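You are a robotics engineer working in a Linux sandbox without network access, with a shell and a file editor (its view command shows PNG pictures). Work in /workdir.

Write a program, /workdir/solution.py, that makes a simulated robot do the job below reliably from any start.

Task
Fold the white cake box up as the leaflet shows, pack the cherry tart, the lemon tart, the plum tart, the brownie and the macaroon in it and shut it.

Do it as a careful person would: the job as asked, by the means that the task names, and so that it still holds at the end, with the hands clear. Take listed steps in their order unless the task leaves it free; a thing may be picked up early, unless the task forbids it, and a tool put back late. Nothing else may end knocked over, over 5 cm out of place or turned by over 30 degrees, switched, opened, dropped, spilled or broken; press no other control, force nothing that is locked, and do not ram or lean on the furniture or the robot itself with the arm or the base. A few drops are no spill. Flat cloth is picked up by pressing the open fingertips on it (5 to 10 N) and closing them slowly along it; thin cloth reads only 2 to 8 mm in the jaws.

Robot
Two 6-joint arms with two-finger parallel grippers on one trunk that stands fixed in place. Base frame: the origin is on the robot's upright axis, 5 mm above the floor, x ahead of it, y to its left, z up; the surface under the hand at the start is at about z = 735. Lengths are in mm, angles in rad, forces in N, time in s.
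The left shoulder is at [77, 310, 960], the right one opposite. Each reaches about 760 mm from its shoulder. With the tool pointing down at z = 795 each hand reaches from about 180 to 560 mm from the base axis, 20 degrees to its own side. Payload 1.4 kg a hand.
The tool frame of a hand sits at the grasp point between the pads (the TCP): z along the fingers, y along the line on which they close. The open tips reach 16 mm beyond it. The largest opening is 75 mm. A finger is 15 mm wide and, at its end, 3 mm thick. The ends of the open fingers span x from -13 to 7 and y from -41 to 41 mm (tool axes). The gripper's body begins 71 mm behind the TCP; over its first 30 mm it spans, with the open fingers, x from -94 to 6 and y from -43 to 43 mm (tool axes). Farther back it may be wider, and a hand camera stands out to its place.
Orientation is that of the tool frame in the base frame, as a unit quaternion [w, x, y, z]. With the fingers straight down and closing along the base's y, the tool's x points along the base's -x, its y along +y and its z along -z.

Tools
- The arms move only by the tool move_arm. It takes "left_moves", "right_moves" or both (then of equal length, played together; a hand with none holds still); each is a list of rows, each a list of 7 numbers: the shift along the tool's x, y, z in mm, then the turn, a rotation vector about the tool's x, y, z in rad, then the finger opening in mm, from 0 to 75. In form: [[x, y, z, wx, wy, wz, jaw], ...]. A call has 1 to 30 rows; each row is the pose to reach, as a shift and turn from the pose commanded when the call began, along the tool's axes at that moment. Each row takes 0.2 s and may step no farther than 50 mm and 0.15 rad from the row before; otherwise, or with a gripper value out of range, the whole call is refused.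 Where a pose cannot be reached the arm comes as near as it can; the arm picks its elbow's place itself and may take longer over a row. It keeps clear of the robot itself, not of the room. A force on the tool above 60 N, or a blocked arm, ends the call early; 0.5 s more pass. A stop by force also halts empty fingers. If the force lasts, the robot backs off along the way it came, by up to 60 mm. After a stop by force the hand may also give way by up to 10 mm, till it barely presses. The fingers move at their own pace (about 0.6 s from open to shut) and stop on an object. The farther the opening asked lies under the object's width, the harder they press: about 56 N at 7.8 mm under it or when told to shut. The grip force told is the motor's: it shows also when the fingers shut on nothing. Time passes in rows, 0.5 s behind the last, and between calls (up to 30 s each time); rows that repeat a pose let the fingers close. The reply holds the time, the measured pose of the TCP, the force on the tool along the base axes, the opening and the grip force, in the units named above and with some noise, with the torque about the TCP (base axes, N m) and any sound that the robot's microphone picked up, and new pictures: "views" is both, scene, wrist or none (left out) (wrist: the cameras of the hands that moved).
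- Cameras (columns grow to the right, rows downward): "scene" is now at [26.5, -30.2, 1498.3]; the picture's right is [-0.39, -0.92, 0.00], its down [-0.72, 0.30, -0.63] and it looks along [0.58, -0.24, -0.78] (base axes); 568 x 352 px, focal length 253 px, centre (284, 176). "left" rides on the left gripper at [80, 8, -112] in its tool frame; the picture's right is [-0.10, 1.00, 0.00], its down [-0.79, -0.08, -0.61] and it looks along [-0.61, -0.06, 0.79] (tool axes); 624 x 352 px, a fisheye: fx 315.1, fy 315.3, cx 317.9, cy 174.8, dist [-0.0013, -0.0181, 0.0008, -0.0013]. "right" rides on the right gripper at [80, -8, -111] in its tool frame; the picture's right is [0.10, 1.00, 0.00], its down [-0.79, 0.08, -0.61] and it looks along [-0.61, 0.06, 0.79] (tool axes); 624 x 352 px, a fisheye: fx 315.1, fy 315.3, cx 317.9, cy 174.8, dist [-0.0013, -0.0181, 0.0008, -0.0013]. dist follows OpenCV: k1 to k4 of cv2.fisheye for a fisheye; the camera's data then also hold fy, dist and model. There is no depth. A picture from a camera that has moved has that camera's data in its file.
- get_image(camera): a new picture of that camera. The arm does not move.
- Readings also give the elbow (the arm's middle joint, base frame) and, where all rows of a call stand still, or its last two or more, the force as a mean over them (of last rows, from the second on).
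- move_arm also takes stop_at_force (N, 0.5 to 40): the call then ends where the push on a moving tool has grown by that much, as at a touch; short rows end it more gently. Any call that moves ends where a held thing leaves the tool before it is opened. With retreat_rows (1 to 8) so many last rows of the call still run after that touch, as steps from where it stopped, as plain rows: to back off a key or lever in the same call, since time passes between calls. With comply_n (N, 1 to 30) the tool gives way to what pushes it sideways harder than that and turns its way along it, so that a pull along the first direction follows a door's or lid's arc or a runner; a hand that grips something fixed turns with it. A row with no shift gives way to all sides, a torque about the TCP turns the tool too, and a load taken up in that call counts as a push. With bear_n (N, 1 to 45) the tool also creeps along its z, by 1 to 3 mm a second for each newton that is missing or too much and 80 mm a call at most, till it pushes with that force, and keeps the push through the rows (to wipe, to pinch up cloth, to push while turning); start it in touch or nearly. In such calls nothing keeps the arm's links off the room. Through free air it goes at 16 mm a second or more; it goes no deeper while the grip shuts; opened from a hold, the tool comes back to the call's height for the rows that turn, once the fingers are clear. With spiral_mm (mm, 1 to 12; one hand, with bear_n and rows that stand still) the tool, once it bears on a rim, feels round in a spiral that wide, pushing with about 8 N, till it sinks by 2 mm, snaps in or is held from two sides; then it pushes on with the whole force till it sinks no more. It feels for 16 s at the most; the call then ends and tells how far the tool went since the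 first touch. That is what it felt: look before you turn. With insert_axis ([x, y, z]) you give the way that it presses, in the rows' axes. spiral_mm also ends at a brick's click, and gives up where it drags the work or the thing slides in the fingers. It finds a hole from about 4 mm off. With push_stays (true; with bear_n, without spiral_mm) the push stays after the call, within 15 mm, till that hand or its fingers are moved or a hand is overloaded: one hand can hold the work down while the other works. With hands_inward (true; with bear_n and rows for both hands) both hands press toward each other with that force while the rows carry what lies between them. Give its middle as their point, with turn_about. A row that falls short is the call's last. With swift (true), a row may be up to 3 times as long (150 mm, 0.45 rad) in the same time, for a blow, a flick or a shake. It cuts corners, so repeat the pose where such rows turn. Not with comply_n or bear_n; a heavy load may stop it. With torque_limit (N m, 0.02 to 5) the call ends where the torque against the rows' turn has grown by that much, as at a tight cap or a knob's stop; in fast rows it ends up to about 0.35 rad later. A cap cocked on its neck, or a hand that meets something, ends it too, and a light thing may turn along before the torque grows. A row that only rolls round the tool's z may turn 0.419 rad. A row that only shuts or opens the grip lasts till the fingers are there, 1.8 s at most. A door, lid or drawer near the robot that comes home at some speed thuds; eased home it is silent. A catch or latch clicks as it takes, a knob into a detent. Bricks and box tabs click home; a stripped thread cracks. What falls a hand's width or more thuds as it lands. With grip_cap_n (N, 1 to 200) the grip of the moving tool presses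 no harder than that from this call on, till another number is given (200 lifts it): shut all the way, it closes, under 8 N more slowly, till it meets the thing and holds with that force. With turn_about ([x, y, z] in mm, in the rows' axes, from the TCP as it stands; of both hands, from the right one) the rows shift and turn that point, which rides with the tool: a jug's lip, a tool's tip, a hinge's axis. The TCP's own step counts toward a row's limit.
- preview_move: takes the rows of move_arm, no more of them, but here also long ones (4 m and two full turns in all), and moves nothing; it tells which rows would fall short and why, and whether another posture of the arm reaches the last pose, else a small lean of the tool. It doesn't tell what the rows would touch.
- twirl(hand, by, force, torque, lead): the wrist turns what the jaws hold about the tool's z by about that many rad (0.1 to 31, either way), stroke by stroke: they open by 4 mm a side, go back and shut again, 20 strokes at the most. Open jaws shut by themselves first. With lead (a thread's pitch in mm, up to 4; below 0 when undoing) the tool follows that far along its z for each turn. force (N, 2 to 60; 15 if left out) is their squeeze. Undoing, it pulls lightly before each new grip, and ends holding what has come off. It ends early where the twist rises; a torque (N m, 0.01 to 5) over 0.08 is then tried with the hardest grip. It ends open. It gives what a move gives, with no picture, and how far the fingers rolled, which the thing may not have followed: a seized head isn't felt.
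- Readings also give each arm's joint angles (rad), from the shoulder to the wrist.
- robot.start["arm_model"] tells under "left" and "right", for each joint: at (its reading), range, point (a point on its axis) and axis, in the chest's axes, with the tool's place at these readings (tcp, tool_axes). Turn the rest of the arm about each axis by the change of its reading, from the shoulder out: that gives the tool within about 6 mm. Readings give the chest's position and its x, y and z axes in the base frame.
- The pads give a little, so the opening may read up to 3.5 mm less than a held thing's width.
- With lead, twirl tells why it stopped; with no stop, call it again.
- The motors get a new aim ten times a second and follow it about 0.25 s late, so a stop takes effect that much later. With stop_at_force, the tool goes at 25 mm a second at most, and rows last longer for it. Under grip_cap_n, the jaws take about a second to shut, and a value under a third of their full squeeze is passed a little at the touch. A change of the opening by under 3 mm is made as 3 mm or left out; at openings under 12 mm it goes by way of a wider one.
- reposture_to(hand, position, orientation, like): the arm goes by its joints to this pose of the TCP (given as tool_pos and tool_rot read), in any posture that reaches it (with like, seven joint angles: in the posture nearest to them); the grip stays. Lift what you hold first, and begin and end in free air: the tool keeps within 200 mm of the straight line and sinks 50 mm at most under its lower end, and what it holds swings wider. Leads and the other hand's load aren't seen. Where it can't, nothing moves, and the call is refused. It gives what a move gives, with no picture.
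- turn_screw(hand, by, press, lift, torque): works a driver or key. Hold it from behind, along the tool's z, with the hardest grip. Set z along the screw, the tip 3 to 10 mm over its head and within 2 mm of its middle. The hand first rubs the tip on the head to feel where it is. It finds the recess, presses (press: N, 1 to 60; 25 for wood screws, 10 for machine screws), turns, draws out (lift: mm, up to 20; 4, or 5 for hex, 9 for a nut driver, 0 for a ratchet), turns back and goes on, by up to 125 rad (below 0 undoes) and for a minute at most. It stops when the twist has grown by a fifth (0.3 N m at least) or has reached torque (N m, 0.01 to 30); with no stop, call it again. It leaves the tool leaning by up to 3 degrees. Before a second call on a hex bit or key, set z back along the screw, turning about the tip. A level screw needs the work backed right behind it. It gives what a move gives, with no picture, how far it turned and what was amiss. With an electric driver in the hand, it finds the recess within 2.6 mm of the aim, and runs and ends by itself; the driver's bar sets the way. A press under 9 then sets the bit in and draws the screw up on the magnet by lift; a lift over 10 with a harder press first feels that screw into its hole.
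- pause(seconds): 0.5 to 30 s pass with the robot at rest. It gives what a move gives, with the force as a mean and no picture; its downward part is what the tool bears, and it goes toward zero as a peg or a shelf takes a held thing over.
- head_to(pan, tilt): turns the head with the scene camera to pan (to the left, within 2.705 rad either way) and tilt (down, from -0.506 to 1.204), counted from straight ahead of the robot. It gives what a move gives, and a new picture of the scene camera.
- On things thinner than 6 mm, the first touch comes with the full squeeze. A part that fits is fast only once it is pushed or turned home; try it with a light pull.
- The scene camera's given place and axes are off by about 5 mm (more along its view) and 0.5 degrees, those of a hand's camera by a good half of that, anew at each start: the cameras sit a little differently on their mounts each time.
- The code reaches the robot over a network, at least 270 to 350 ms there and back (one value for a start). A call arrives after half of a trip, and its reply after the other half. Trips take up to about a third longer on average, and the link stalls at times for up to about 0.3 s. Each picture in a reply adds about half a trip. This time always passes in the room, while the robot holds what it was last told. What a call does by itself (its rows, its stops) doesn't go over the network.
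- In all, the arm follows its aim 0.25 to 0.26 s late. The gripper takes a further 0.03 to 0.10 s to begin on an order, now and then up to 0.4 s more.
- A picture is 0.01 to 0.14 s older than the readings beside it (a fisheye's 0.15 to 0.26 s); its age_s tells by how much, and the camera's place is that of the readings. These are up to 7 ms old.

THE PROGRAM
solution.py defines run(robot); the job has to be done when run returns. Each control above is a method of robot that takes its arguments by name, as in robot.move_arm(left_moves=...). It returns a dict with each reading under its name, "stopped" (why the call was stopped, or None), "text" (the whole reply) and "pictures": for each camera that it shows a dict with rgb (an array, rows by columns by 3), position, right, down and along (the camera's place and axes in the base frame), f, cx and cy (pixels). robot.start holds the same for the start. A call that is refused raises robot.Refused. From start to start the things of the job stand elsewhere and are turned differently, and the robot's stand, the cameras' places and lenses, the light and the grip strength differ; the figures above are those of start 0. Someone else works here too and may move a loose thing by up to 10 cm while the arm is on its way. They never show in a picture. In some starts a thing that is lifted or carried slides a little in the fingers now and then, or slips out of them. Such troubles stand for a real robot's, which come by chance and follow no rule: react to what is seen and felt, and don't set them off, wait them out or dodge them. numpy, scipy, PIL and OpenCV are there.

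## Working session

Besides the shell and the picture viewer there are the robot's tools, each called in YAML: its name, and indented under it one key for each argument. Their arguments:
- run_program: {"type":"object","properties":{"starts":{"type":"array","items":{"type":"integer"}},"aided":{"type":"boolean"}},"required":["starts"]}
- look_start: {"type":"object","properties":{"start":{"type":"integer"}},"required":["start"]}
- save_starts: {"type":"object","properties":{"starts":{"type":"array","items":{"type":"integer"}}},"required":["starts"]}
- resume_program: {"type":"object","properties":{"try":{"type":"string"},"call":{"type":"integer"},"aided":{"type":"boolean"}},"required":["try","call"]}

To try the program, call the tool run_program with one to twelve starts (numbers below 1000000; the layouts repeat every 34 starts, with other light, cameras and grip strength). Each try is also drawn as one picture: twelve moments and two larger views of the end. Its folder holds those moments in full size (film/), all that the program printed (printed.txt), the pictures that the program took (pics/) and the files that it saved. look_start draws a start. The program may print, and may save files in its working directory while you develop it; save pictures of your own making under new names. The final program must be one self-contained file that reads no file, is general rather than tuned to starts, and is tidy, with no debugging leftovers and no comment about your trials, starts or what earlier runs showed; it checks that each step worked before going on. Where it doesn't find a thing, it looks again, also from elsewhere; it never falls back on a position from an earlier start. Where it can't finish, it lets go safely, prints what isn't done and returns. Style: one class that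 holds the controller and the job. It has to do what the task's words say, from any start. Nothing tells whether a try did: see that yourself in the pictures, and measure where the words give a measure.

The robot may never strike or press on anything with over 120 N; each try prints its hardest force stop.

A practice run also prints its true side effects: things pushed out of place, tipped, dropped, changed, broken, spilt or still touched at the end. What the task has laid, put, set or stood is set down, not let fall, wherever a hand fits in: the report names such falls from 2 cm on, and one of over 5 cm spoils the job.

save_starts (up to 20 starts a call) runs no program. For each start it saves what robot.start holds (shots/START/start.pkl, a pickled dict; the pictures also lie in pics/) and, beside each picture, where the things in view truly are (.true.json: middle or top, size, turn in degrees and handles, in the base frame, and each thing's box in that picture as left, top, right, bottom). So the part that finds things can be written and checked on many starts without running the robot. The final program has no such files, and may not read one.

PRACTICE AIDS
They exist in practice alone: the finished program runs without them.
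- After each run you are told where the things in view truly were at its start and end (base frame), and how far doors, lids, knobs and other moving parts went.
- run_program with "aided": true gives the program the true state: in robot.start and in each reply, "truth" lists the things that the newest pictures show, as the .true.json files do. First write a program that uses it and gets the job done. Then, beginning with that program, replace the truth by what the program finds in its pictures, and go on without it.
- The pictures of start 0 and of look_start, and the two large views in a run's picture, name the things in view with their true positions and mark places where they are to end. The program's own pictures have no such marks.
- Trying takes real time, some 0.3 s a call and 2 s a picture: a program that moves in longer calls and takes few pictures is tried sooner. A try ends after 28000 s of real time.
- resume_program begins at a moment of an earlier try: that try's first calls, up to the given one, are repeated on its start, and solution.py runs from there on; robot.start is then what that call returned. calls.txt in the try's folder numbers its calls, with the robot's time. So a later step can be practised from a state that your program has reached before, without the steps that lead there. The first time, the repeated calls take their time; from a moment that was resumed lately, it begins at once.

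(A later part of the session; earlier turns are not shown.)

View /tmp/a.png

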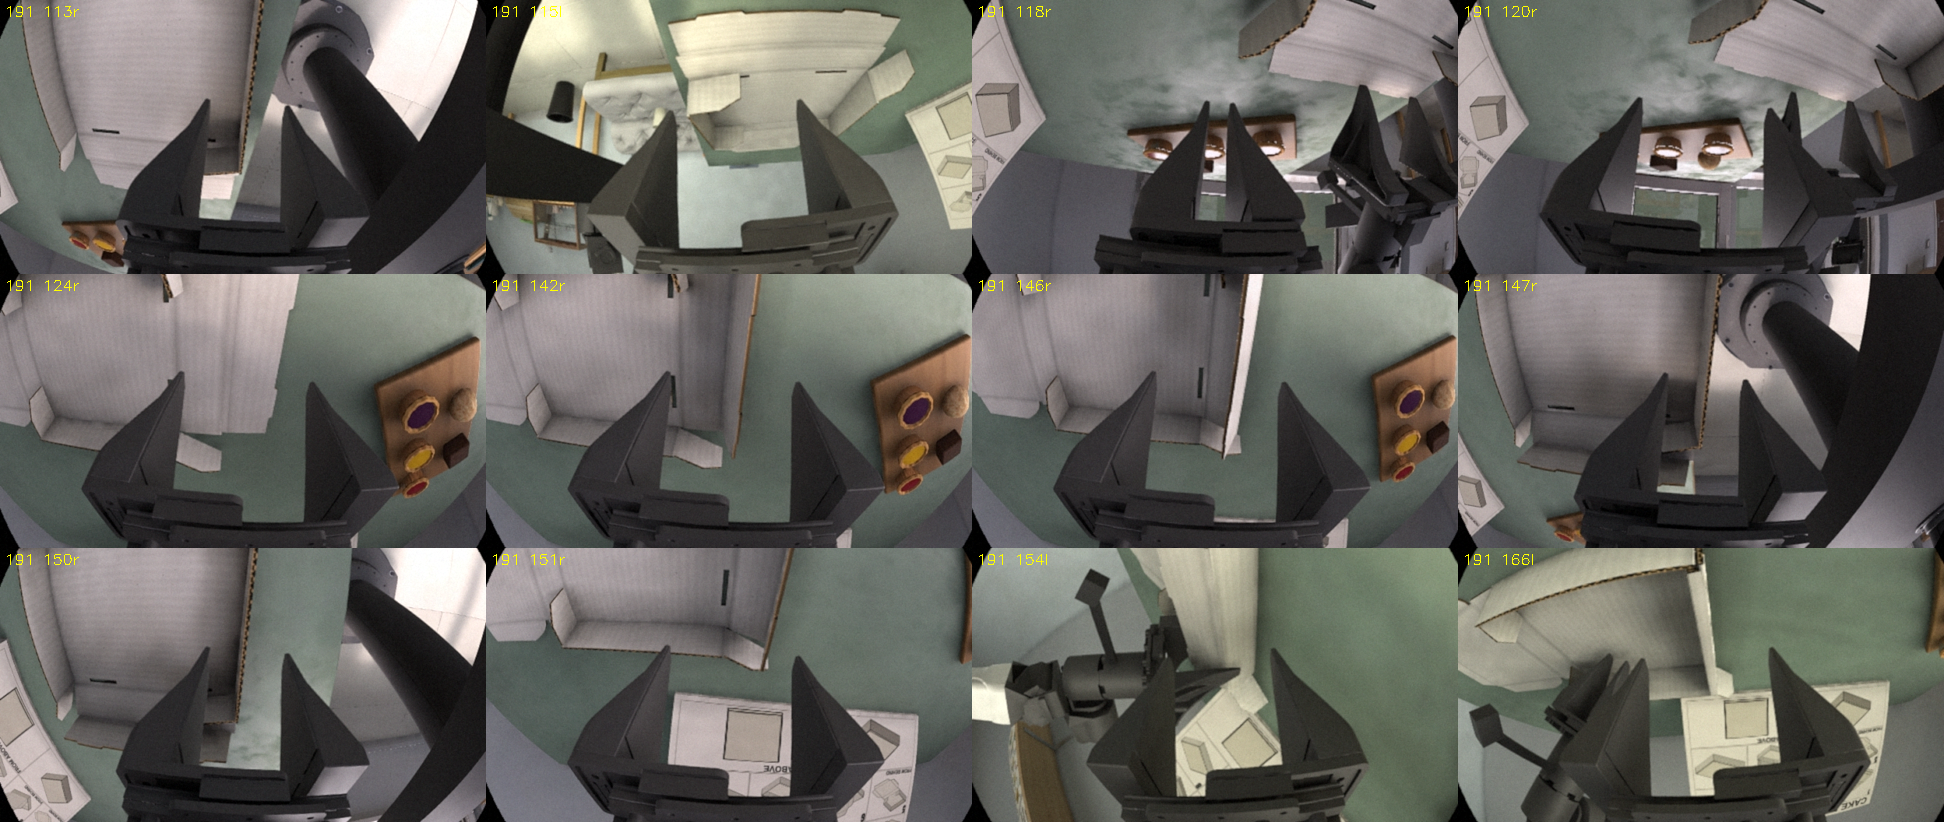

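```bash
cd /workdir && cat dev/exp.py dev/e_part.py dev/e_half.py; cat > dev/e_ears.py <<'P'
def exp(s):
    s.survey()
    try: s.draw_board()
    except Trouble as t: s.failed('board',t)
    steps=s.steps(); n=len(steps)
    while len(steps)>n-6 and s.attempt(steps): steps.pop(0)
P
dev/mk.sh dev/e_ears.py; cat dev/p0_head.py
```

```text
def exp(s): s.work()
def exp(s):
    steps=CakeBoxPacker.steps(s); names=[t.what for t in steps]
    a=[i for i,n in enumerate(names) if FROM in n][0]; b=[i for i,n in enumerate(names) if TO in n][0]
    for i in range(a,b+1):
        if not s.attempt(steps[i:]): break
def exp(s):
    all_=s.steps; s.steps=lambda: all_()
    s.survey()
    try: s.draw_board()
    except Trouble as t: s.failed('draw',t)
    steps=s.steps()
    while 'wing' not in steps[0].what and s.attempt(steps): steps.pop(0)
"""Folds the cake box as its leaflet shows, packs the five pastries in it and shuts it.

Lengths are in mm and poses are 4x4 matrices. The box frame has its origin on the table under the
middle of the box's floor, u towards the box's right side, v towards its back and z up.
"""
import re
from collections import namedtuple
from contextlib import suppress
from functools import cache, partial
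from itertools import product

import cv2
import numpy as np
from scipy.spatial import ConvexHull
from scipy.spatial.distance import cdist
from scipy.spatial.transform import Rotation

HANDS = ('left', 'right')
OTHER = {'left': 'right', 'right': 'left'}
UP = np.array([0., 0., 1.])


def rotation(vector):
    return cv2.Rodrigues(np.asarray(vector, float))[0]


def rotvec(matrix):
    return Rotation.from_matrix(matrix).as_rotvec()


def unit(v):
    v = np.asarray(v, float)
    return v / (np.linalg.norm(v, axis=-1, keepdims=True) + 1e-12)


def about(axis, degrees):
    return rotation(unit(axis) * np.radians(degrees))


def pose(R=np.eye(3), p=(0, 0, 0)):
    M = np.eye(4)
    M[:3, :3], M[:3, 3] = R, p
    return M


def inverse(M):
    return pose(M[:3, :3].T, -M[:3, :3].T @ M[:3, 3])


def apply(M, points):
    return np.asarray(points, float) @ M[:3, :3].T + M[:3, 3]


def nudged(M, twist):
    """The pose shifted by twist[:3] and turned on the spot by twist[3:]."""
    return pose(rotation(twist[3:]) @ M[:3, :3], M[:3, 3] + twist[:3])


def gap(A, B):
    """The twist that nudges pose A into pose B."""
    return np.r_[B[:3, 3] - A[:3, 3], rotvec(B[:3, :3] @ A[:3, :3].T)]


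def inside(polygon, points):
    a = np.asarray(polygon, float)
    b = np.roll(a, -1, 0)
    x, y = points[:, 0, None], points[:, 1, None]
    cross = (b[:, 0] - a[:, 0]) * (y - a[:, 1]) / (b[:, 1] - a[:, 1] + 1e-12) + a[:, 0]
    return (((a[:, 1] > y) != (b[:, 1] > y)) & (x < cross)).sum(1) % 2 == 1


def project(picture, points):
    """Pixels of points that are given in the camera's own frame."""
    x, y, z = points[..., 0], points[..., 1], points[..., 2]
    if picture.get('model') == 'fisheye':
        r = np.hypot(x, y) + 1e-9
        angle = np.arctan2(r, z)
        scale = angle * np.polyval([*picture['dist'][::-1], 1], np.minimum(angle, 1.4) ** 2) / r
    else:
        scale = 1 / np.maximum(z, 1.)
    return np.stack([picture['cx'] + picture['f'] * scale * x,
                     picture['cy'] + picture.get('fy', picture['f']) * scale * y], -1)


def rays(picture, pixels):
    """Unit rays through pixels, in the camera's own frame."""
    pixels = np.asarray(pixels, float)
    x = (pixels[..., 0] - picture['cx']) / picture['f']
    y = (pixels[..., 1] - picture['cy']) / picture.get('fy', picture['f'])
    if picture.get('model') != 'fisheye':
        return unit(np.stack([x, y, np.ones_like(x)], -1))
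    angle = r = np.hypot(x, y) + 1e-9
    for _ in range(6):
        angle = r / np.polyval([*picture['dist'][::-1], 1], angle ** 2)
    return np.stack([np.sin(angle) * x / r, np.sin(angle) * y / r, np.cos(angle)], -1)


def sample(image, pixels):
    pixels = np.asarray(pixels, np.float32)
    return cv2.remap(image, pixels[..., 0], pixels[..., 1], cv2.INTER_LINEAR, borderMode=cv2.BORDER_REPLICATE)


def corners(low, high):
    return np.array([[x, y, z] for x in (low[0], high[0]) for y in (low[1], high[1]) for z in (low[2], high[2])], float)


def filled(vertices):
    """Points along the edges of a convex body."""
    pairs = np.unique(np.sort(ConvexHull(vertices).simplices[:, [[0, 1], [1, 2], [2, 0]]].reshape(-1, 2)), axis=0)
    return np.unique(np.vstack([np.linspace(a, b, int(np.linalg.norm(b - a) / 18) + 2) for a, b in vertices[pairs]]), axis=0)


def finer(path, parts):
    """The path with each leg cut into parts."""
    path = np.array(path, float)
    return np.vstack([path[:1], *np.linspace(path[:-1], path[1:], parts + 1, axis=1)[:, 1:]])


def polar(radius, degrees):
    return radius * np.array([np.cos(np.radians(degrees)), np.sin(np.radians(degrees))])


def wrapped(radians):
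    return (radians + np.pi) % (2 * np.pi) - np.pi


# A grid of places (x, y) on and around the table, CELL apart.
CELL = 4.
GRID = np.stack(np.meshgrid(np.arange(0, 1100, CELL), np.arange(-900, 760, CELL), indexing='ij'), -1)


def cells(points):
    """Column and row of places in the grid."""
    return (np.asarray(points)[..., 1::-1] - GRID[0, 0, ::-1]) / CELL


def disc(radius):
    return cv2.getStructuringElement(cv2.MORPH_ELLIPSE, (2 * radius + 1,) * 2)


def grown(mask, radius):
    return cv2.dilate(mask.astype(np.uint8), disc(radius)) > 0


def opened(mask, radius):
    return grown(~grown(~mask, radius), radius)


def depth(mask):
    """For each cell of the grid how far it lies inside the mask."""
    inner, outer = (cv2.distanceTransform(part.astype(np.uint8), cv2.DIST_L2, 5) for part in (mask, ~mask))
    return CELL * (inner - outer)


def largest_patch(mask):
    count, labels = cv2.connectedComponents(mask.astype(np.uint8))
    return mask & (labels == np.bincount(labels.ravel(), mask.ravel(), count).argmax())


def convex(mask):
    if not mask.any():
        return mask
    return cv2.fillConvexPoly(mask.astype(np.uint8), cv2.convexHull(np.argwhere(mask)[:, ::-1].astype(np.int32)), 1) > 0


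def beyond_edge(score):
    """The cells beyond the straight line that cuts the most negative score off the near side of the grid."""
    def cut(degrees):
        steps = ((GRID @ polar(1, degrees) + 900) / CELL).astype(int)
        total = np.cumsum(np.bincount(steps.ravel(), score.ravel()))
        return total.min(), steps > total.argmin()

    return min(map(cut, range(-50, 51)), key=lambda option: option[0])[1]


def blank_panels():
    """name: (parent, point on the crease, direction away from the crease, outline), on the flat blank."""
    def both(half):
        return half + [(-u, v) for u, v in half[::-1]]

    panels = {
        'floor': (None, None, None, both([(96.5, -86.5), (96.5, 86.5)])),
        'front': ('floor', (0, -86.5), (0, -1), both([(97.7, -127.7), (97.7, -86.5)])),
        'top': ('front', (0, -127.7), (0, -1), both([(93.7, -134.5), (93.7, -127.7)])),
        'inner': ('top', (0, -134.5), (0, -1), both([(37.5, -173.4), (37.5, -176.1), (72, -176.1), (72, -173.4),
                                                     (91.7, -173.4), (93, -134.5)])),
        'back': ('floor', (0, 86.5), (0, 1), both([(96.5, 86.5), (96.5, 127.5)])),
        'lid': ('back', (0, 127.5), (0, 1), both([(92.3, 127.5), (92.3, 290.5)])),
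        'flap': ('lid', (0, 290.5), (0, 1), both([(86.2, 290.5), (75.2, 323.5)]))}
    for name, s in (('R', 1), ('L', -1)):
        def mirrored(points):
            return [(s * u, v) for u, v in points][::s]

        panels['side' + name] = ('floor', (s * 96.5, 0), (s, 0), mirrored(
            [(96.5, -83.2), (137.5, -83.2), (137.5, 83.2), (96.5, 83.2)]))
        panels['fear' + name] = ('side' + name, (s * 117, -83.2), (0, -1), mirrored(
            [(99.8, -135.3), (124.3, -135.3), (135.4, -117.5), (135.4, -83.2), (99.8, -83.2)]))
        panels['bear' + name] = ('side' + name, (s * 117, 83.2), (0, 1), mirrored(
            [(99.5, 83.2), (135.4, 83.2), (135.4, 112.7), (124.3, 130.8), (99.5, 130.8)]))
        panels['wing' + name] = ('lid', (s * 92.3, 209), (s, 0), mirrored(
            [(92.3, 132), (102, 135.8), (111, 145.2), (118.3, 155.8), (124.8, 170), (124.8, 271), (92.3, 284)]))
    return panels


CARD = 3.
PANELS = blank_panels()
NAMES = list(PANELS)
LENGTH = {name: ((np.array(outline) - point) @ away).max() for name, (_, point, away, outline) in PANELS.items() if point}
LENGTH['inner'] = 39.
SLOTS = [[(s * 36.5, -77.6), (s * 72.8, -77.6), (s * 72.8, -81.4), (s * 36.5, -81.4)][::s] for s in (1, -1)]


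def turned_body(*rings, sides=16):
    """Points round a body, from its rings (radius, height)."""
    return np.array([[*polar(radius, (k + .5) * 360 / sides), z] for radius, z in rings for k in range(sides)])


# For each pastry its width, the height at which to grip it, whether it is brittle, its body and the part of it
# that shows its own colour.
Pastry = namedtuple('Pastry', 'width waist brittle body face')
TART = Pastry(46, 10, False, turned_body((19, 0), (23, 20)), turned_body((17, 20)))
PASTRIES = {'cherry tart': TART, 'lemon tart': TART, 'plum tart': TART,
            'brownie': Pastry(40, 11, False, *[turned_body((28, 0), (28, 24), sides=4)] * 2),
            'macaroon': Pastry(42, 6, True, *[turned_body((20, 0), (21, 6), (18, 16), (10, 23), (1, 25))] * 2)}

# The thickness of their board, and the height at which they are carried.
BOARD, CARRY = 12., 62.

# Places (u, v) for them in the box, and the room there.
BERTHS = [(-48, 41), (-48, -30), (48, 41), (48, -30), (0, 6), (0, 46), (0, -35), (-52, 6), (52, 6)]
UNDER_LID = [(-87, -73), (87, -73), (87, 88), (-87, 88)]

# A pastry farther than FAR from both shoulders is hard to reach; the board is then drawn nearer by NUDGE.
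FAR, NUDGE = 670., np.array([-36., 0, 0])

# Colours against the white card's, as logarithms of red to green, green to blue and brightness: means and spreads.
COLOURS = {'cherry tart': ((1.1, 0, -1.2), (.3, .27, .35)),
           'lemon tart': ((.19, 1.2, -.5), (.06, .27, .35)),
           'plum tart': ((.48, -.4, -1.1), (.15, .25, .35)),
           'brownie': ((.25, .1, -1.15), (.05, .06, .35)),
           'macaroon': ((.13, .24, -.1), (.045, .05, .3)),
           'glaze': ((.06, -.19, -.6), (.08, .05, .4)),
           'crust': ((.23, .48, -.4), (.05, .1, .35)),
           'board': ((.29, .33, -.75), (.055, .09, .35)),
           'table': ((-.25, .1, -.7), (.12, .08, .45)),
           'grey': ((0, 0, -.5), (.04, .05, .7))}
IN_GLARE = {'cherry tart': ('plum tart', 'brownie'), 'plum tart': ('brownie',), 'lemon tart': ('macaroon',)}

# How sunlight on a pastry, which does not fall on the card, changes its colour.
SUNLIGHT = (.04, .11, .3)

# Weights for the logarithms of red, green and blue that tell the green table from all else.
GREEN = np.array([-.7, 1, -.3], np.float32)

# The right arm at zero angles, from the chest; the left one is its mirror image.
AXIS_POINTS = np.array([[60, -300, 0], [80, -300, 0], [80, -300, 264], [20, -300, 509], [20, -300, 583],
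                        [20, -300, 583]], float)
AXES = np.array([[0, 0, 1], [0, 1, 0], [0, 1, 0], [0, 1, 0], [1, 0, 0], [0, 1, 0]], float)
TOOL = pose(about([1, 0, 0], -90), [64, -133.7, 583])
MIRROR = {'right': np.eye(4), 'left': np.diag([1., -1, 1, 1])}
SHOULDER = {hand: apply(MIRROR[hand], AXIS_POINTS[0]) for hand in HANDS}
SPAN = np.array([[-2.58, -1.53, .3, -1.535, .04, -2.055], [3.01, 2.05, 3.05, 1.535, 3.1, 2.055]])
STIFFNESS = np.array([68, 68, 68, 8.5, 8.5, 8.5]) * 1000
MOST_GIVE = .35
JOINT_LAG = np.array([.005, .011, .010, .008, .008, .008])

# In the tool frame: one finger with the jaws shut, the rest of the hand, and the end of the fingers.
FINGER = np.array([[6.5, 0, 16], [6.5, 2.5, 16], [-5.5, 0, 16], [-5.5, 2.5, 16], [7, 0, -66], [7, 25, -66],
                   [7, 25, -50], [7, 8, -12], [-56, 0, -36], [-56, 20, -40], [-94, 0, -55], [-94, 25, -55]], float)
BODY = [corners((-94, -45, -100), (7, 45, -62)), corners((-78, -34, -190), (-10, 34, -100)),
        corners((-10, -22, -126), (95, 22, -98))]
FILLED = [filled(part) for part in [FINGER] + BODY]
TIP = np.array([.5, 0, 16])

# A waypoint: true pose, jaw opening, the push to exert there (force and moment) and speed in mm a second.
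Way = namedtuple('Way', 'pose jaw push speed', defaults=(None, np.zeros(6), None))

# How a hand stands to a crease: which way round, where along it, and how far it leans to its camera's side.
Stance = namedtuple('Stance', 'hand flip along pitch')

# How a hand presses on the card: where in the box frame, its heading, how far it leans to its camera's side, its opening.
Hold = namedtuple('Hold', 'hand u v heading pitch jaw', defaults=(75,))

# How a hand holds a pastry: the place of its foot, the way the fingers point, how far they lean and fall short of its middle,
# and the height at which they grip it.
Grasp = namedtuple('Grasp', 'x y z heading pitch short waist')

# A stroke presses this hard (N) and rolls the hand from HEEL to TILT. A crease keeps the share SET of what it was bent
# beyond FLEX. A flap counts as flat below FLAT, and its edge slides on a finger beyond STEEP (degrees).
PRESS, HEEL, TILT, SET, FLEX, FLAT, STEEP = 24., -5.5, 32., .62, 14., 8., 96.

# One try after another to prise a flat flap up: the pinch, a gentle pinch, the most press and an inward shove (N).
PRISES = [(22, 9, 30, 0), (26.5, 11, 30, 0), (26.5, 13, 37, 3.5), (19, 15, 37, 0), (23, 17, 37, 3.5)]

# For each kind of flap the angle to bend it to, the angle at which it should rest afterwards, and the least that will do.
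FOLDS = {'side': (163, 84, 75), 'top': (135, 52, 52), 'front': (84, 26, 26), 'wing': (165, 87, 83), 'flap': (112, 48, 48)}

# For the flaps that can be bent by tipping the box, the walls by which to take it.
HANDLES = {'sideR': ['sideL'], 'sideL': ['sideR'], 'wingR': ['sideL'], 'wingL': ['sideR'], 'top': ['sideR', 'sideL']}

# Angles and spreads of the creases that the locked front wall holds.
LOCKED = {'front': (89, 1), 'top': (88, 1), 'inner': (91, 1), 'sideR': (88.5, 1), 'sideL': (88.5, 1), 'fearR': (90, 1), 'fearL': (90, 1)}

# Angles from which to start looking for a panel that hangs on another one of unknown angle.
GUESSES = {'inner': (0, 30, 57, 99), 'lid': (0, 15, 30, 45, 60, 95)}

# Room to spare for a hand: no more than AMPLE is looked for, and with less than ENOUGH the box is moved.
AMPLE, ENOUGH = 20., 4.

# Where the hands wait, and the place of the box (x, y, yaw) at which both arms reach best round it.
PARKED = {hand: Way(pose(np.diag([-1., 1, -1]), [250, y, 1000]), 75.) for hand, y in zip(HANDS, (480, -480))}
WORKPLACE = np.array([415, -75, np.radians(185)])

# A step of the job and the creases that it bends: plan() gives its room and how the hands stand, do() takes the latter.
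Step = namedtuple('Step', 'what creases plan do')
TRIES = 4

# Layout of the filter's state: the box's pose, each arm's joint offsets and remaining pose error,
# the scene camera's pose error and the angles of the creases (degrees).
BOX, PLACE = slice(0, 6), [0, 1, 5]
OFFSETS = {'left': slice(6, 12), 'right': slice(18, 24)}
SLACK = {'left': slice(12, 18), 'right': slice(24, 30), 'scene': slice(30, 36)}
CREASE = {name: 35 + i for i, name in enumerate(NAMES) if i}
SLACK_SD = np.array([1.5, 1.5, 1.5, .006, .006, .006])


class Trouble(Exception):
    """A step that could not be done."""
```

run_program:
  starts: [191,184]
  aided: true

```text
start 191: the program ran to its end; ended at 439 s after 101 calls; force stops 0; side effects: none; picture: runs/186_start191/film.png
truly, at the start (base frame, mm): white cake box middle [526.0, -194.0, 732.0], turned 161.0 degrees; cherry tart middle [592.0, 185.0, 754.0], turned 26.0 degrees; white cake box inside top [525.0, -195.0, 734.0], turned 161.0 degrees; lemon tart middle [519.0, 151.0, 754.0], turned 63.0 degrees; plum tart middle [447.0, 117.0, 754.0], turned 100.0 degrees; brownie middle [528.0, 237.0, 755.0], turned 34.0 degrees; macaroon middle [446.0, 199.0, 755.0], turned 26.0 degrees; white cake box right side middle [415.0, -155.0, 732.0], turned to 0.0 degrees (shut 90.0, open 0.0); white cake box right front ear middle [451.0, -52.0, 732.0], turned to 0.0 degrees (shut 90.0, open 0.0); white cake box right back ear middle [380.0, -256.0, 732.0], turned to 0.0 degrees (shut 90.0, open 0.0); white cake box front wall middle [561.0, -92.0, 732.0], turned to -0.0 degrees (shut 90.0, open 0.0); white cake box wall top middle [569.0, -70.0, 732.0], turned to -0.0 degrees (shut 90.0, open 0.0); white cake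 box inner wall middle [576.0, -48.0, 732.0], turned to 0.0 degrees (shut 90.0, open 0.0); white cake box back wall middle [490.0, -295.0, 732.0], turned to -0.0 degrees (shut 90.0, open 0.0); white cake box right lid wing middle [354.0, -358.0, 732.0], turned to 0.0 degrees (shut 90.0, open 0.0); cooling board middle [503.0, 184.0, 737.0], turned 116.0 degrees
truly, at the end (base frame, mm): white cake box middle [395.0, -185.0, 733.0], turned -177.0 degrees; cherry tart middle [592.0, 185.0, 754.0], turned 26.0 degrees; white cake box inside top [395.0, -187.0, 734.0], turned -177.0 degrees; lemon tart middle [519.0, 151.0, 754.0], turned 63.0 degrees; plum tart middle [447.0, 117.0, 754.0], turned 100.0 degrees; brownie middle [528.0, 237.0, 755.0], turned 34.0 degrees; macaroon middle [446.0, 199.0, 755.0], turned 26.0 degrees; white cake box right lid wing middle [297.0, -402.0, 733.0], turned to 0.0 degrees (shut 90.0, open 0.0); white cake box lid flap middle [409.0, -491.0, 733.0], turned to 0.0 degrees (shut 90.0, open 0.0); white cake box lid middle [405.0, -394.0, 732.0], turned to 0.0 degrees (shut 90.0, open 0.0); white cake box right back ear middle [324.0, -272.0, 754.0], turned to 89.9 degrees (shut 90.0, open 0.0); white cake box back wall middle [400.0, -292.0, 732.0], turned to 0.0 degrees (shut 90.0, open 0.0); white cake box right side middle [297.0, -190.0, 753.0], turned to 86.3 degrees (shut 90.0, open 0.0); white cake box left lid wing middle [512.0, -392.0, 733.0], turned to 0.0 degrees (shut 90.0, open 0.0); white cake box left back ear middle [472.0, -264.0, 754.0], turned to 90.2 degrees (shut 90.0, open 0.0)
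truly, parts that move: white cake box right side turns from 90 (shut) to 0 (open) degrees: 0 at the start, 0 to 147.9 on the way, 86.3 at the end; white cake box right front ear turns from 90 (shut) to 0 (open) degrees: 0 at the start, -28.8 to 146.6 on the way, 80 at the end; white cake box right back ear turns from 90 (shut) to 0 (open) degrees: 0 at the start, -29.2 to 172 on the way, 89.9 at the end; white cake box front wall turns from 90 (shut) to 0 (open) degrees: -0 at the start, -0.1 to 0.3 on the way, -0 at the end; white cake box wall top turns from 90 (shut) to 0 (open) degrees: -0 at the start, -0.1 to -0 on the way, 0 at the end; white cake box inner wall turns from 90 (shut) to 0 (open) degrees: 0 at the start, 0 to 0.1 on the way, -0 at the end; white cake box back wall turns from 90 (shut) to 0 (open) degrees: -0 at the start, -0.1 to 0.1 on the way, 0 at the end; white cake box right lid wing turns from 90 (shut) to 0 (open) degrees: 0 at the start, 0 to 0 on the way, 0 at the end

start 184: the program ran to its end; ended at 472 s after 111 calls; force stops 0; side effects: none; picture: runs/186_start184/film.png
truly, at the start (base frame, mm): white cake box middle [394.0, -280.0, 737.0], turned 165.0 degrees; cherry tart middle [428.0, 33.0, 758.0], turned -72.0 degrees; white cake box inside top [394.0, -282.0, 739.0], turned 165.0 degrees; lemon tart middle [405.0, 109.0, 758.0], turned -35.0 degrees; plum tart middle [381.0, 186.0, 758.0], turned 2.0 degrees; brownie middle [489.0, 89.0, 759.0], turned -64.0 degrees; macaroon middle [462.0, 175.0, 760.0], turned -72.0 degrees; cooling board middle [440.0, 121.0, 741.0], turned 18.0 degrees; white cake box right front ear middle [309.0, -145.0, 737.0], turned to -0.0 degrees (shut 90.0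, open 0.0); white cake box wall top middle [428.0, -154.0, 737.0], turned to 0.0 degrees (shut 90.0, open 0.0); white cake box right side middle [281.0, -250.0, 737.0], turned to -0.0 degrees (shut 90.0, open 0.0); white cake box front wall middle [422.0, -177.0, 737.0], turned to -0.1 degrees (shut 90.0, open 0.0); white cake box inner wall middle [434.0, -131.0, 737.0], turned to 0.0 degrees (shut 90.0, open 0.0); white cake box right back ear middle [254.0, -353.0, 737.0], turned to 0.0 degrees (shut 90.0, open 0.0); white cake box left front ear middle [535.0, -206.0, 737.0], turned to -0.0 degrees (shut 90.0, open 0.0); white cake box back wall middle [366.0, -384.0, 737.0], turned to -0.0 degrees (shut 90.0, open 0.0)
truly, at the end (base frame, mm): white cake box middle [350.0, -217.0, 737.0], turned -173.0 degrees; cherry tart middle [428.0, 33.0, 758.0], turned -72.0 degrees; white cake box inside top [350.0, -218.0, 739.0], turned -173.0 degrees; lemon tart middle [405.0, 109.0, 758.0], turned -35.0 degrees; plum tart middle [381.0, 186.0, 758.0], turned 2.0 degrees; brownie middle [489.0, 89.0, 759.0], turned -64.0 degrees; macaroon middle [462.0, 175.0, 760.0], turned -72.0 degrees; white cake box right lid wing middle [269.0, -440.0, 737.0], turned to 0.0 degrees (shut 90.0, open 0.0); white cake box lid middle [375.0, -425.0, 737.0], turned to -0.0 degrees (shut 90.0, open 0.0); white cake box right back ear middle [285.0, -309.0, 760.0], turned to 89.5 degrees (shut 90.0, open 0.0); white cake box lid flap middle [387.0, -521.0, 737.0], turned to 0.1 degrees (shut 90.0, open 0.0); white cake box back wall middle [363.0, -323.0, 737.0], turned to 0.0 degrees (shut 90.0, open 0.0); white cake box left back ear middle [435.0, -291.0, 760.0], turned to 88.3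 degrees (shut 90.0, open 0.0); white cake box left lid wing middle [482.0, -414.0, 737.0], turned to 0.1 degrees (shut 90.0, open 0.0); white cake box right side middle [252.0, -229.0, 758.0], turned to 84.2 degrees (shut 90.0, open 0.0); white cake box left side middle [448.0, -205.0, 758.0], turned to 83.4 degrees (shut 90.0, open 0.0)
truly, parts that move: white cake box right front ear turns from 90 (shut) to 0 (open) degrees: -0 at the start, -16.4 to 144 on the way, 78 at the end; white cake box wall top turns from 90 (shut) to 0 (open) degrees: 0 at the start, 0 to 0.4 on the way, 0.4 at the end; white cake box right side turns from 90 (shut) to 0 (open) degrees: -0 at the start, -0 to 141.9 on the way, 84.2 at the end; white cake box front wall turns from 90 (shut) to 0 (open) degrees: -0.1 at the start, -0.1 to 0.2 on the way, 0.1 at the end; white cake box inner wall turns from 90 (shut) to 0 (open) degrees: 0 at the start, 0 to 0 on the way, -0 at the end; white cake box right back ear turns from 90 (shut) to 0 (open) degrees: 0 at the start, -16.4 to 172 on the way, 89.5 at the end; white cake box left front ear turns from 90 (shut) to 0 (open) degrees: -0 at the start, -15.6 to 147.3 on the way, 80.3 at the end; white cake box back wall turns from 90 (shut) to 0 (open) degrees: -0 at the start, -0.2 to 0.1 on the way, 0 at the end
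```

```bash
cd /workdir && python3 dev/pv.py 4 .78 185_191:74r:76r:79r:82r:85l:89r:94l:96r:98r:102r:104l:106l 185_184:43r:46r:56r:60r; ls runs/185_start184/pics/*right.png | sed 's/.*\///' | tr '\n' ' '; cat runs/185_start191/pics/120_right.json; dev/nt.sh 186_191 | cut -c1-130;  dev/nt.sh 186_184 | cut -c1-130
```

```text
000_right.png 003_right.png 004_right.png 014_right.png 024_right.png 028_right.png 031_right.png 035_right.png 039_right.png 043_right.png 046_right.png 056_right.png 060_right.png 061_right.png 063_right.png 065_right.png 067_right.png 069_right.png 071_right.png 075_right.png 076_right.png 077_right.png 078_right.png 079_right.png 085_right.png 087_right.png 089_right.png 091_right.png 093_right.png 095_right.png 099_right.png 100_right.png 102_right.png 104_right.png 106_right.png 108_right.png 110_right.png {"position": [508.3, -222.9, 881.0], "right": [-0.9922, -0.1226, 0.0227], "down": [-0.026, 0.3819, 0.9239], "along": [-0.1219, 0.916, -0.382], "f": 315.1, "cx": 317.9, "cy": 174.8, "fy": 315.3, "dist": [-0.0013, -0.0181, 0.0008, -0.0013], "model": "fisheye", "age_s": 0.179} 3 tips right True [-2.5 -0.8 2. ]
 3 see 0.97 moved [5.3 -1.4 -0.1] 
 4 tips right True [-2.2 -0.4 1.5]
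 7 tips left True [-1.8 -1. 1.5]
 7 see 0.96 moved [-3.5 8.1 0.4] 
 8 tips left True [-1.8 -1.3 1.3]
 8 FOLD ONE SIDE UP (sideR r+1/-50/22) room 21 cpu 0
 17 level -2.3 P30 7,9,8,8,5,-0
 18 bend sideR plan 29 lift 59 20.1
 19 see 0.95 sideR=6 moved [-3.1 0.7 0.2] 
 27 level -1.6 P30 8,9,8,8,7,4,-5
 28 bend sideR plan 36 lift 60 18.0
 29 see 0.93 sideR=10 
 31 bend sideR plan 66 jaw 39 w 53 g 10.2
 32 see 0.89 sideR=33 
 34 bend sideR plan 163 jaw 12 w 13 g 7.5
 35 see 0.89 sideR=79 
 37 bend sideR plan 163 jaw 13 w 19 g 8.4
 38 see 0.92 sideR=82 ERR fearR 0/-6 ERR bearR -0/-6
 40 bend sideR plan 163 jaw 13 w 14 g 7.5
 41 see 0.89 sideR=86 ERR fearR 0/-10 ERR bearR -0/-10
 41 SLIDE [528.4 -181.7 162.4] -> [415. -175. 185.]
 41 grip (sideR r+1/0/0 0) 15 of 15
 42 see 0.90 ERR fearR 0/-10 ERR bearR -0/-10
 45 see 0.87 ERR fearR 0/-10 ERR bearR -0/-10
 45 FOLD THE OTHER SIDE UP (sideL r+1/0/0) room 36 cpu 14
 53 level -3.0 P30 15,15,14,14,-1
 54 bend sideL plan 29 lift 60 18.6
 55 see 0.78 sideL=10 
 57 bend sideL plan 65 jaw 39 w 45 g 6.3
 58 see 0.76 sideL=24 moved [-13.1 -3.3 -0.2] 
 59 bend sideL plan 86 jaw 41 w 47 g 8.1
 60 see 0.74 sideL=38 
 62 bend sideL plan 163 jaw 12 w 14 g 6.6
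 63 see 0.65 sideL=78 ERR fearL 0/-7 ERR bearL 0/-7
 65 bend sideL plan 163 jaw 13 w 14 g 6.5
 66 see 0.68 sideL=86 ERR fearL 0/-27 ERR bearL 0/-27
 66 FOLD THE RIGHT BACK EAR IN ((left 0 -115 -60 38 75) r+1/0/20) room 20 cpu 0
 69 see 0.69 ERR fearR 0/-10 ERR bearR -0/-10 ERR fearL 0/-27 ERR bearL 0/-27
 71 see 0.66 ERR fearR 0/-10 ERR bearR -0/-10 ERR fearL 0/-27
 73 see 0.70 sideR=85 bearR=91 ERR fearR 0/-10 ERR fearL 0/-27 ERR bearL 0/-27
 76 FOLD THE LEFT BACK EAR IN ((left 0 -115 -60 38 75) r-1/0/20) room 21 cpu 0
 77 see 0.73 ERR fearR 0/-10 ERR fearL 0/-27 ERR bearL 0/-27
 79 see 0.73 ERR fearR 0/-10 ERR fearL 0/-27 ERR bearL 0/-27
 81 see 0.76 sideL=86 bearL=90 ERR fearR 0/-10 ERR fearL 0/-27
 84 FOLD THE RIGHT FRONT EAR IN ((right 0 115 90 38 75) l-1/0/20) room 21 cpu 0
 85 see 0.68 
 87 see 0.77 ERR fearR 0/-10
 89 see 0.80 sideR=86 fearR=82 
 92 FOLD THE LEFT FRONT EAR IN ((left 45 -162 -90 38 75) r-1/0/30) room 4 cpu 0
 93 see 0.79 ERR fearL 0/-27
 96 see 0.74 ERR fearL 0/-27
 98 see 0.77 sideL=92 fearL=78 ERR fearL 78/83
101 END t 439 cpu 38
 3 tips right True [-2.3 1.8 -1.1]
 3 see 0.97 moved [-15.4 2.7 -0.5] 
 4 tips right True [-2.6 1.8 -0.9]
 6 tips left False [0. -0. -0.]
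 6 see 0.97 moved [5.7 -8.7 -0.7] 
 7 tips left True [3. -2.1 -4.7]
 8 tips left True [2.7 -1.8 -4.4]
 8 FOLD ONE SIDE UP (sideR r+1/25/0) room 20 cpu 0
 11 see 0.96 moved [-3.7 2.8 -0.5] 
 16 level -3.7 P27 11,9,9,-4
 17 bend sideR plan 29 lift 60 18.3
 18 see 0.96 sideR=11 moved [-5.3 1. 0.1] 
 20 bend sideR plan 66 jaw 39 w 54 g 10.8
 21 see 0.94 sideR=29 
 23 bend sideR plan 163 jaw 11 w 40 g 9.4
 23 drift -27
 24 see 0.87 sideR=44 
 26 bend sideR plan 163 jaw 13 w 20 g 8.8
 27 see 0.86 sideR=76 
 29 bend sideR plan 163 jaw 13 w 20 g 9.4
 30 see 0.85 sideR=81 
 32 bend sideR plan 163 jaw 13 w 19 g 10.5
 33 see 0.85 sideR=82 
 33 FOLD THE OTHER SIDE UP (sideL r+1/0/0) room 26 cpu 0
 42 level -2.3 P30 8,8,8,8,9,-12
 43 bend sideL plan 29 lift 62 20.0
 44 see 0.86 sideL=10 
 46 bend sideL plan 65 jaw 40 w 50 g 10.4
 46 drift 14
 47 see 0.87 sideL=25 moved [-18.8 0.8 0.1] 
 48 bend sideL plan 88 jaw 40 w 48 g 5.9
 48 drift 13
 49 see 0.81 sideL=41 moved [-18.8 0.5 0.1] 
 49 r+1/0/0 room 26 cpu 0
 51 bend sideL plan 163 jaw 13 w 25 g 8.0
 51 drift 13
 52 see 0.71 sideL=76 moved [-8.3 -0. -0.3] 
 54 bend sideL plan 163 jaw 13 w 25 g 9.0
 55 see 0.71 sideL=82 moved [-4. -0.3 -0.1] 
 57 bend sideL plan 163 jaw 13 w 24 g 10.6
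 57 drift 13
 58 see 0.68 sideL=83 moved [-7.9 -2. 0.1] 
 58 SLIDE [314.5 -280.9 164.3] -> [400. -200. 169.]
 58 grip (sideL r+1/0/0 0) 13 of 13
 59 see 0.69 
 62 FOLD THE RIGHT BACK EAR IN ((left 0 -115 -90 25 75) r+1/0/10) room 11 cpu 15
 70 see 0.86 sideR=83 bearR=90 
 73 FOLD THE LEFT BACK EAR IN ((left 45 -60 -60 38 75) r+1/0/10) room 10 cpu 1
 78 see 0.81 ERR sideR 84/70
 80 see 0.77 sideL=82 bearL=90 ERR sideR 84/70
 84 FOLD THE RIGHT FRONT EAR IN ((right 0 115 90 38 75) l-1/0/20) room 39 cpu 0
 85 see 0.62 ERR sideR 84/70
 87 see 0.71 ERR sideR 84/70
 89 !! stopped in row 2 (left hand): the held thing left the tool; the commanded p fold_ear
 90 see 0.61 sideR=84 fearR=80 
 97 SLIDE [400.1 -204.4 168.7] -> [340. -225. 185.]
 97 grip (sideR r+1/0/0 0) 15 of 15
101 FOLD THE LEFT FRONT EAR IN ((right 0 60 90 38 75) l+1/0/30) room 17 cpu 5
107 see 0.83 sideL=83 fearL=81 
111 END t 472 cpu 43
```

View /tmp/a.png

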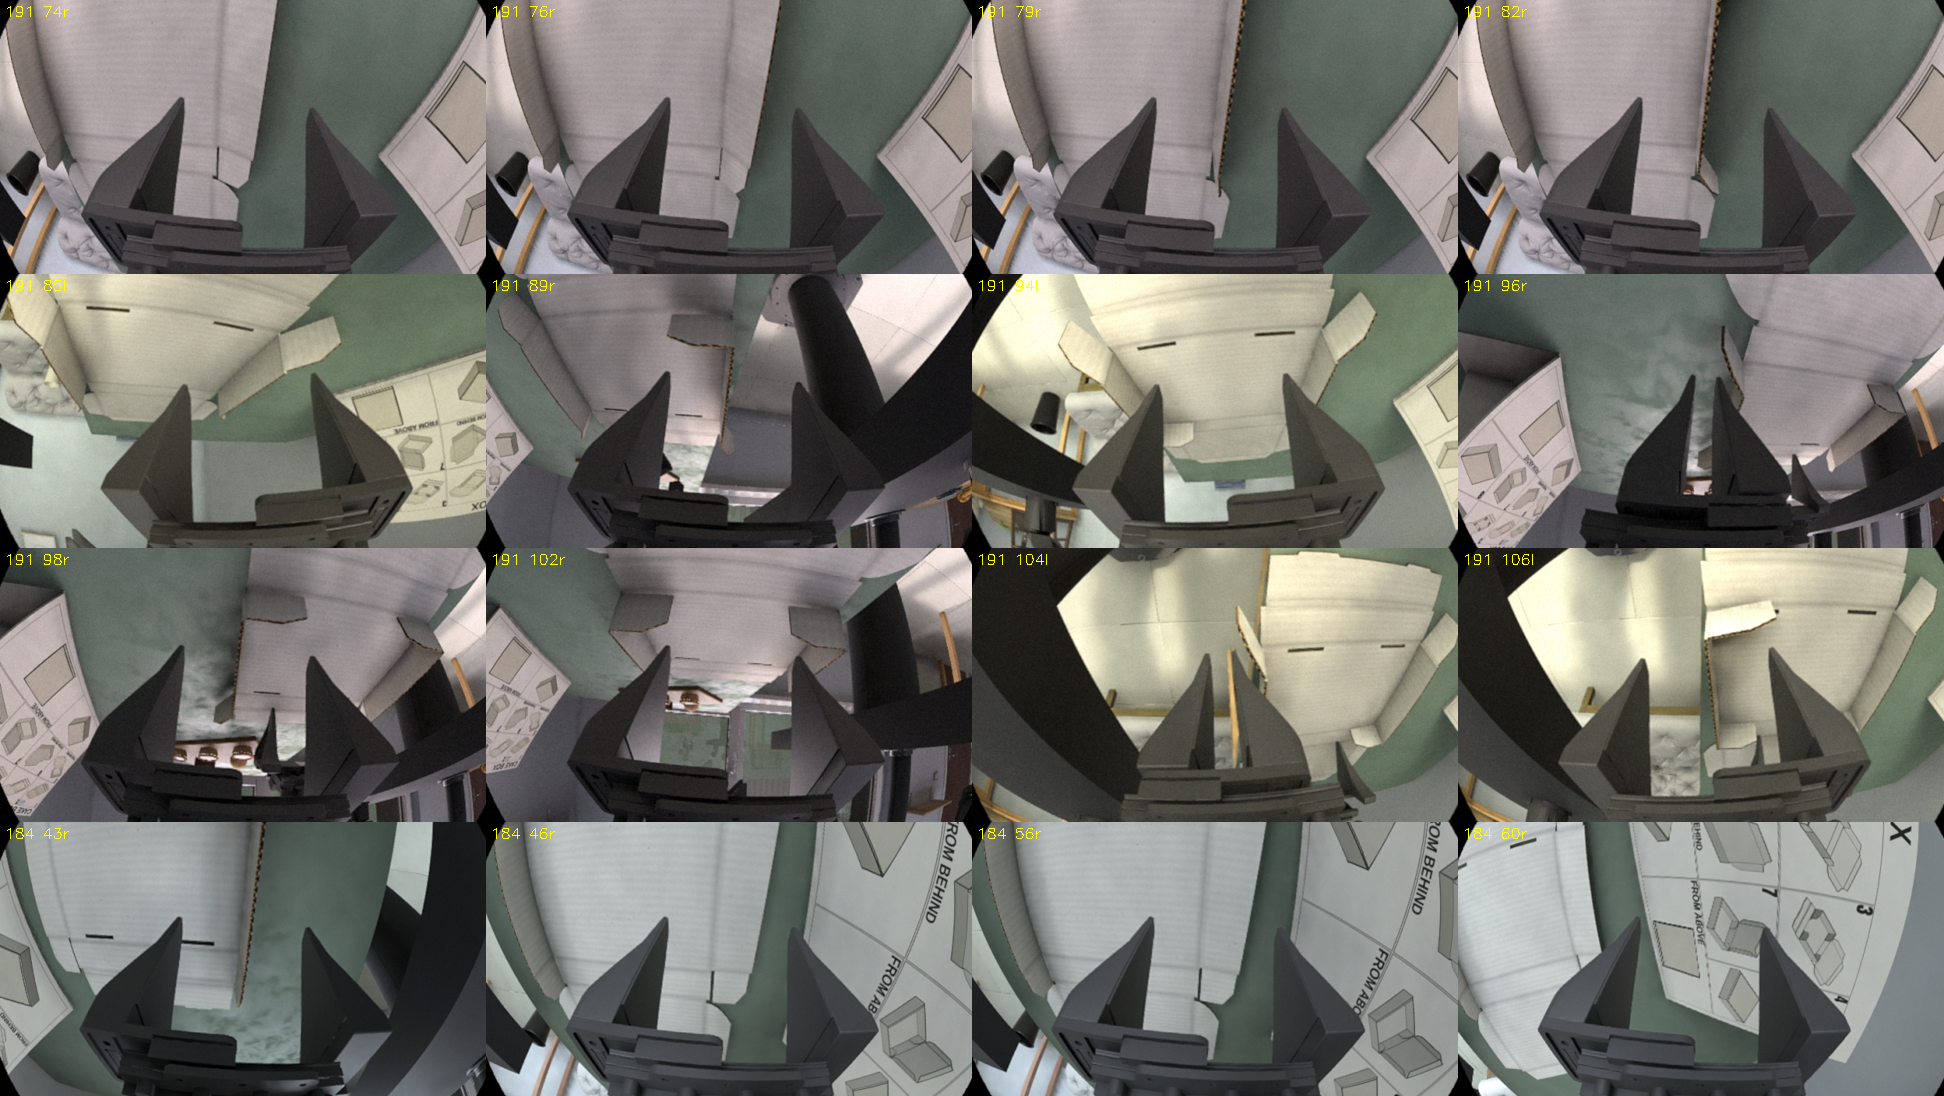

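```bash
cd /workdir && python3 dev/pv.py 4 .7 185_184:61r:63r:65r:67r:71r:79r:85r:87r:95r:100r:102r:110r; ls runs/*/log.pkl | wc -l; du -sh runs; nproc; cat dev/logs.py | head -30
```

```text
408
37G	runs
2
import sys,pickle,glob,copy; sys.path.insert(0,'/workdir'); sys.path.insert(0,'/workdir/dev')
import numpy as np, cv2
from PIL import Image
def load(run): return pickle.load(open(f'/workdir/runs/{run}/log.pkl','rb'))
def runs(pat): return sorted(p.split('/')[-2] for p in glob.glob(f'/workdir/runs/{pat}/log.pkl'))
def sheet(ims,cols,out='/tmp/a.png',k=1,labels=None):
    ims=[cv2.resize(np.ascontiguousarray(i if i.ndim==3 else np.dstack([i]*3)).astype(np.uint8),(int(ims[0].shape[1]*k),int(ims[0].shape[0]*k)),interpolation=cv2.INTER_AREA if k<=1 else cv2.INTER_CUBIC) for i in ims]
    for i,l in zip(ims,labels or []): cv2.putText(i,str(l),(3,14),0,.5,(255,255,0),1)
    while len(ims)%cols: ims.append(ims[0]*0)
    Image.fromarray(np.vstack([np.hstack(ims[i:i+cols]) for i in range(0,len(ims),cols)])).save(out)
```

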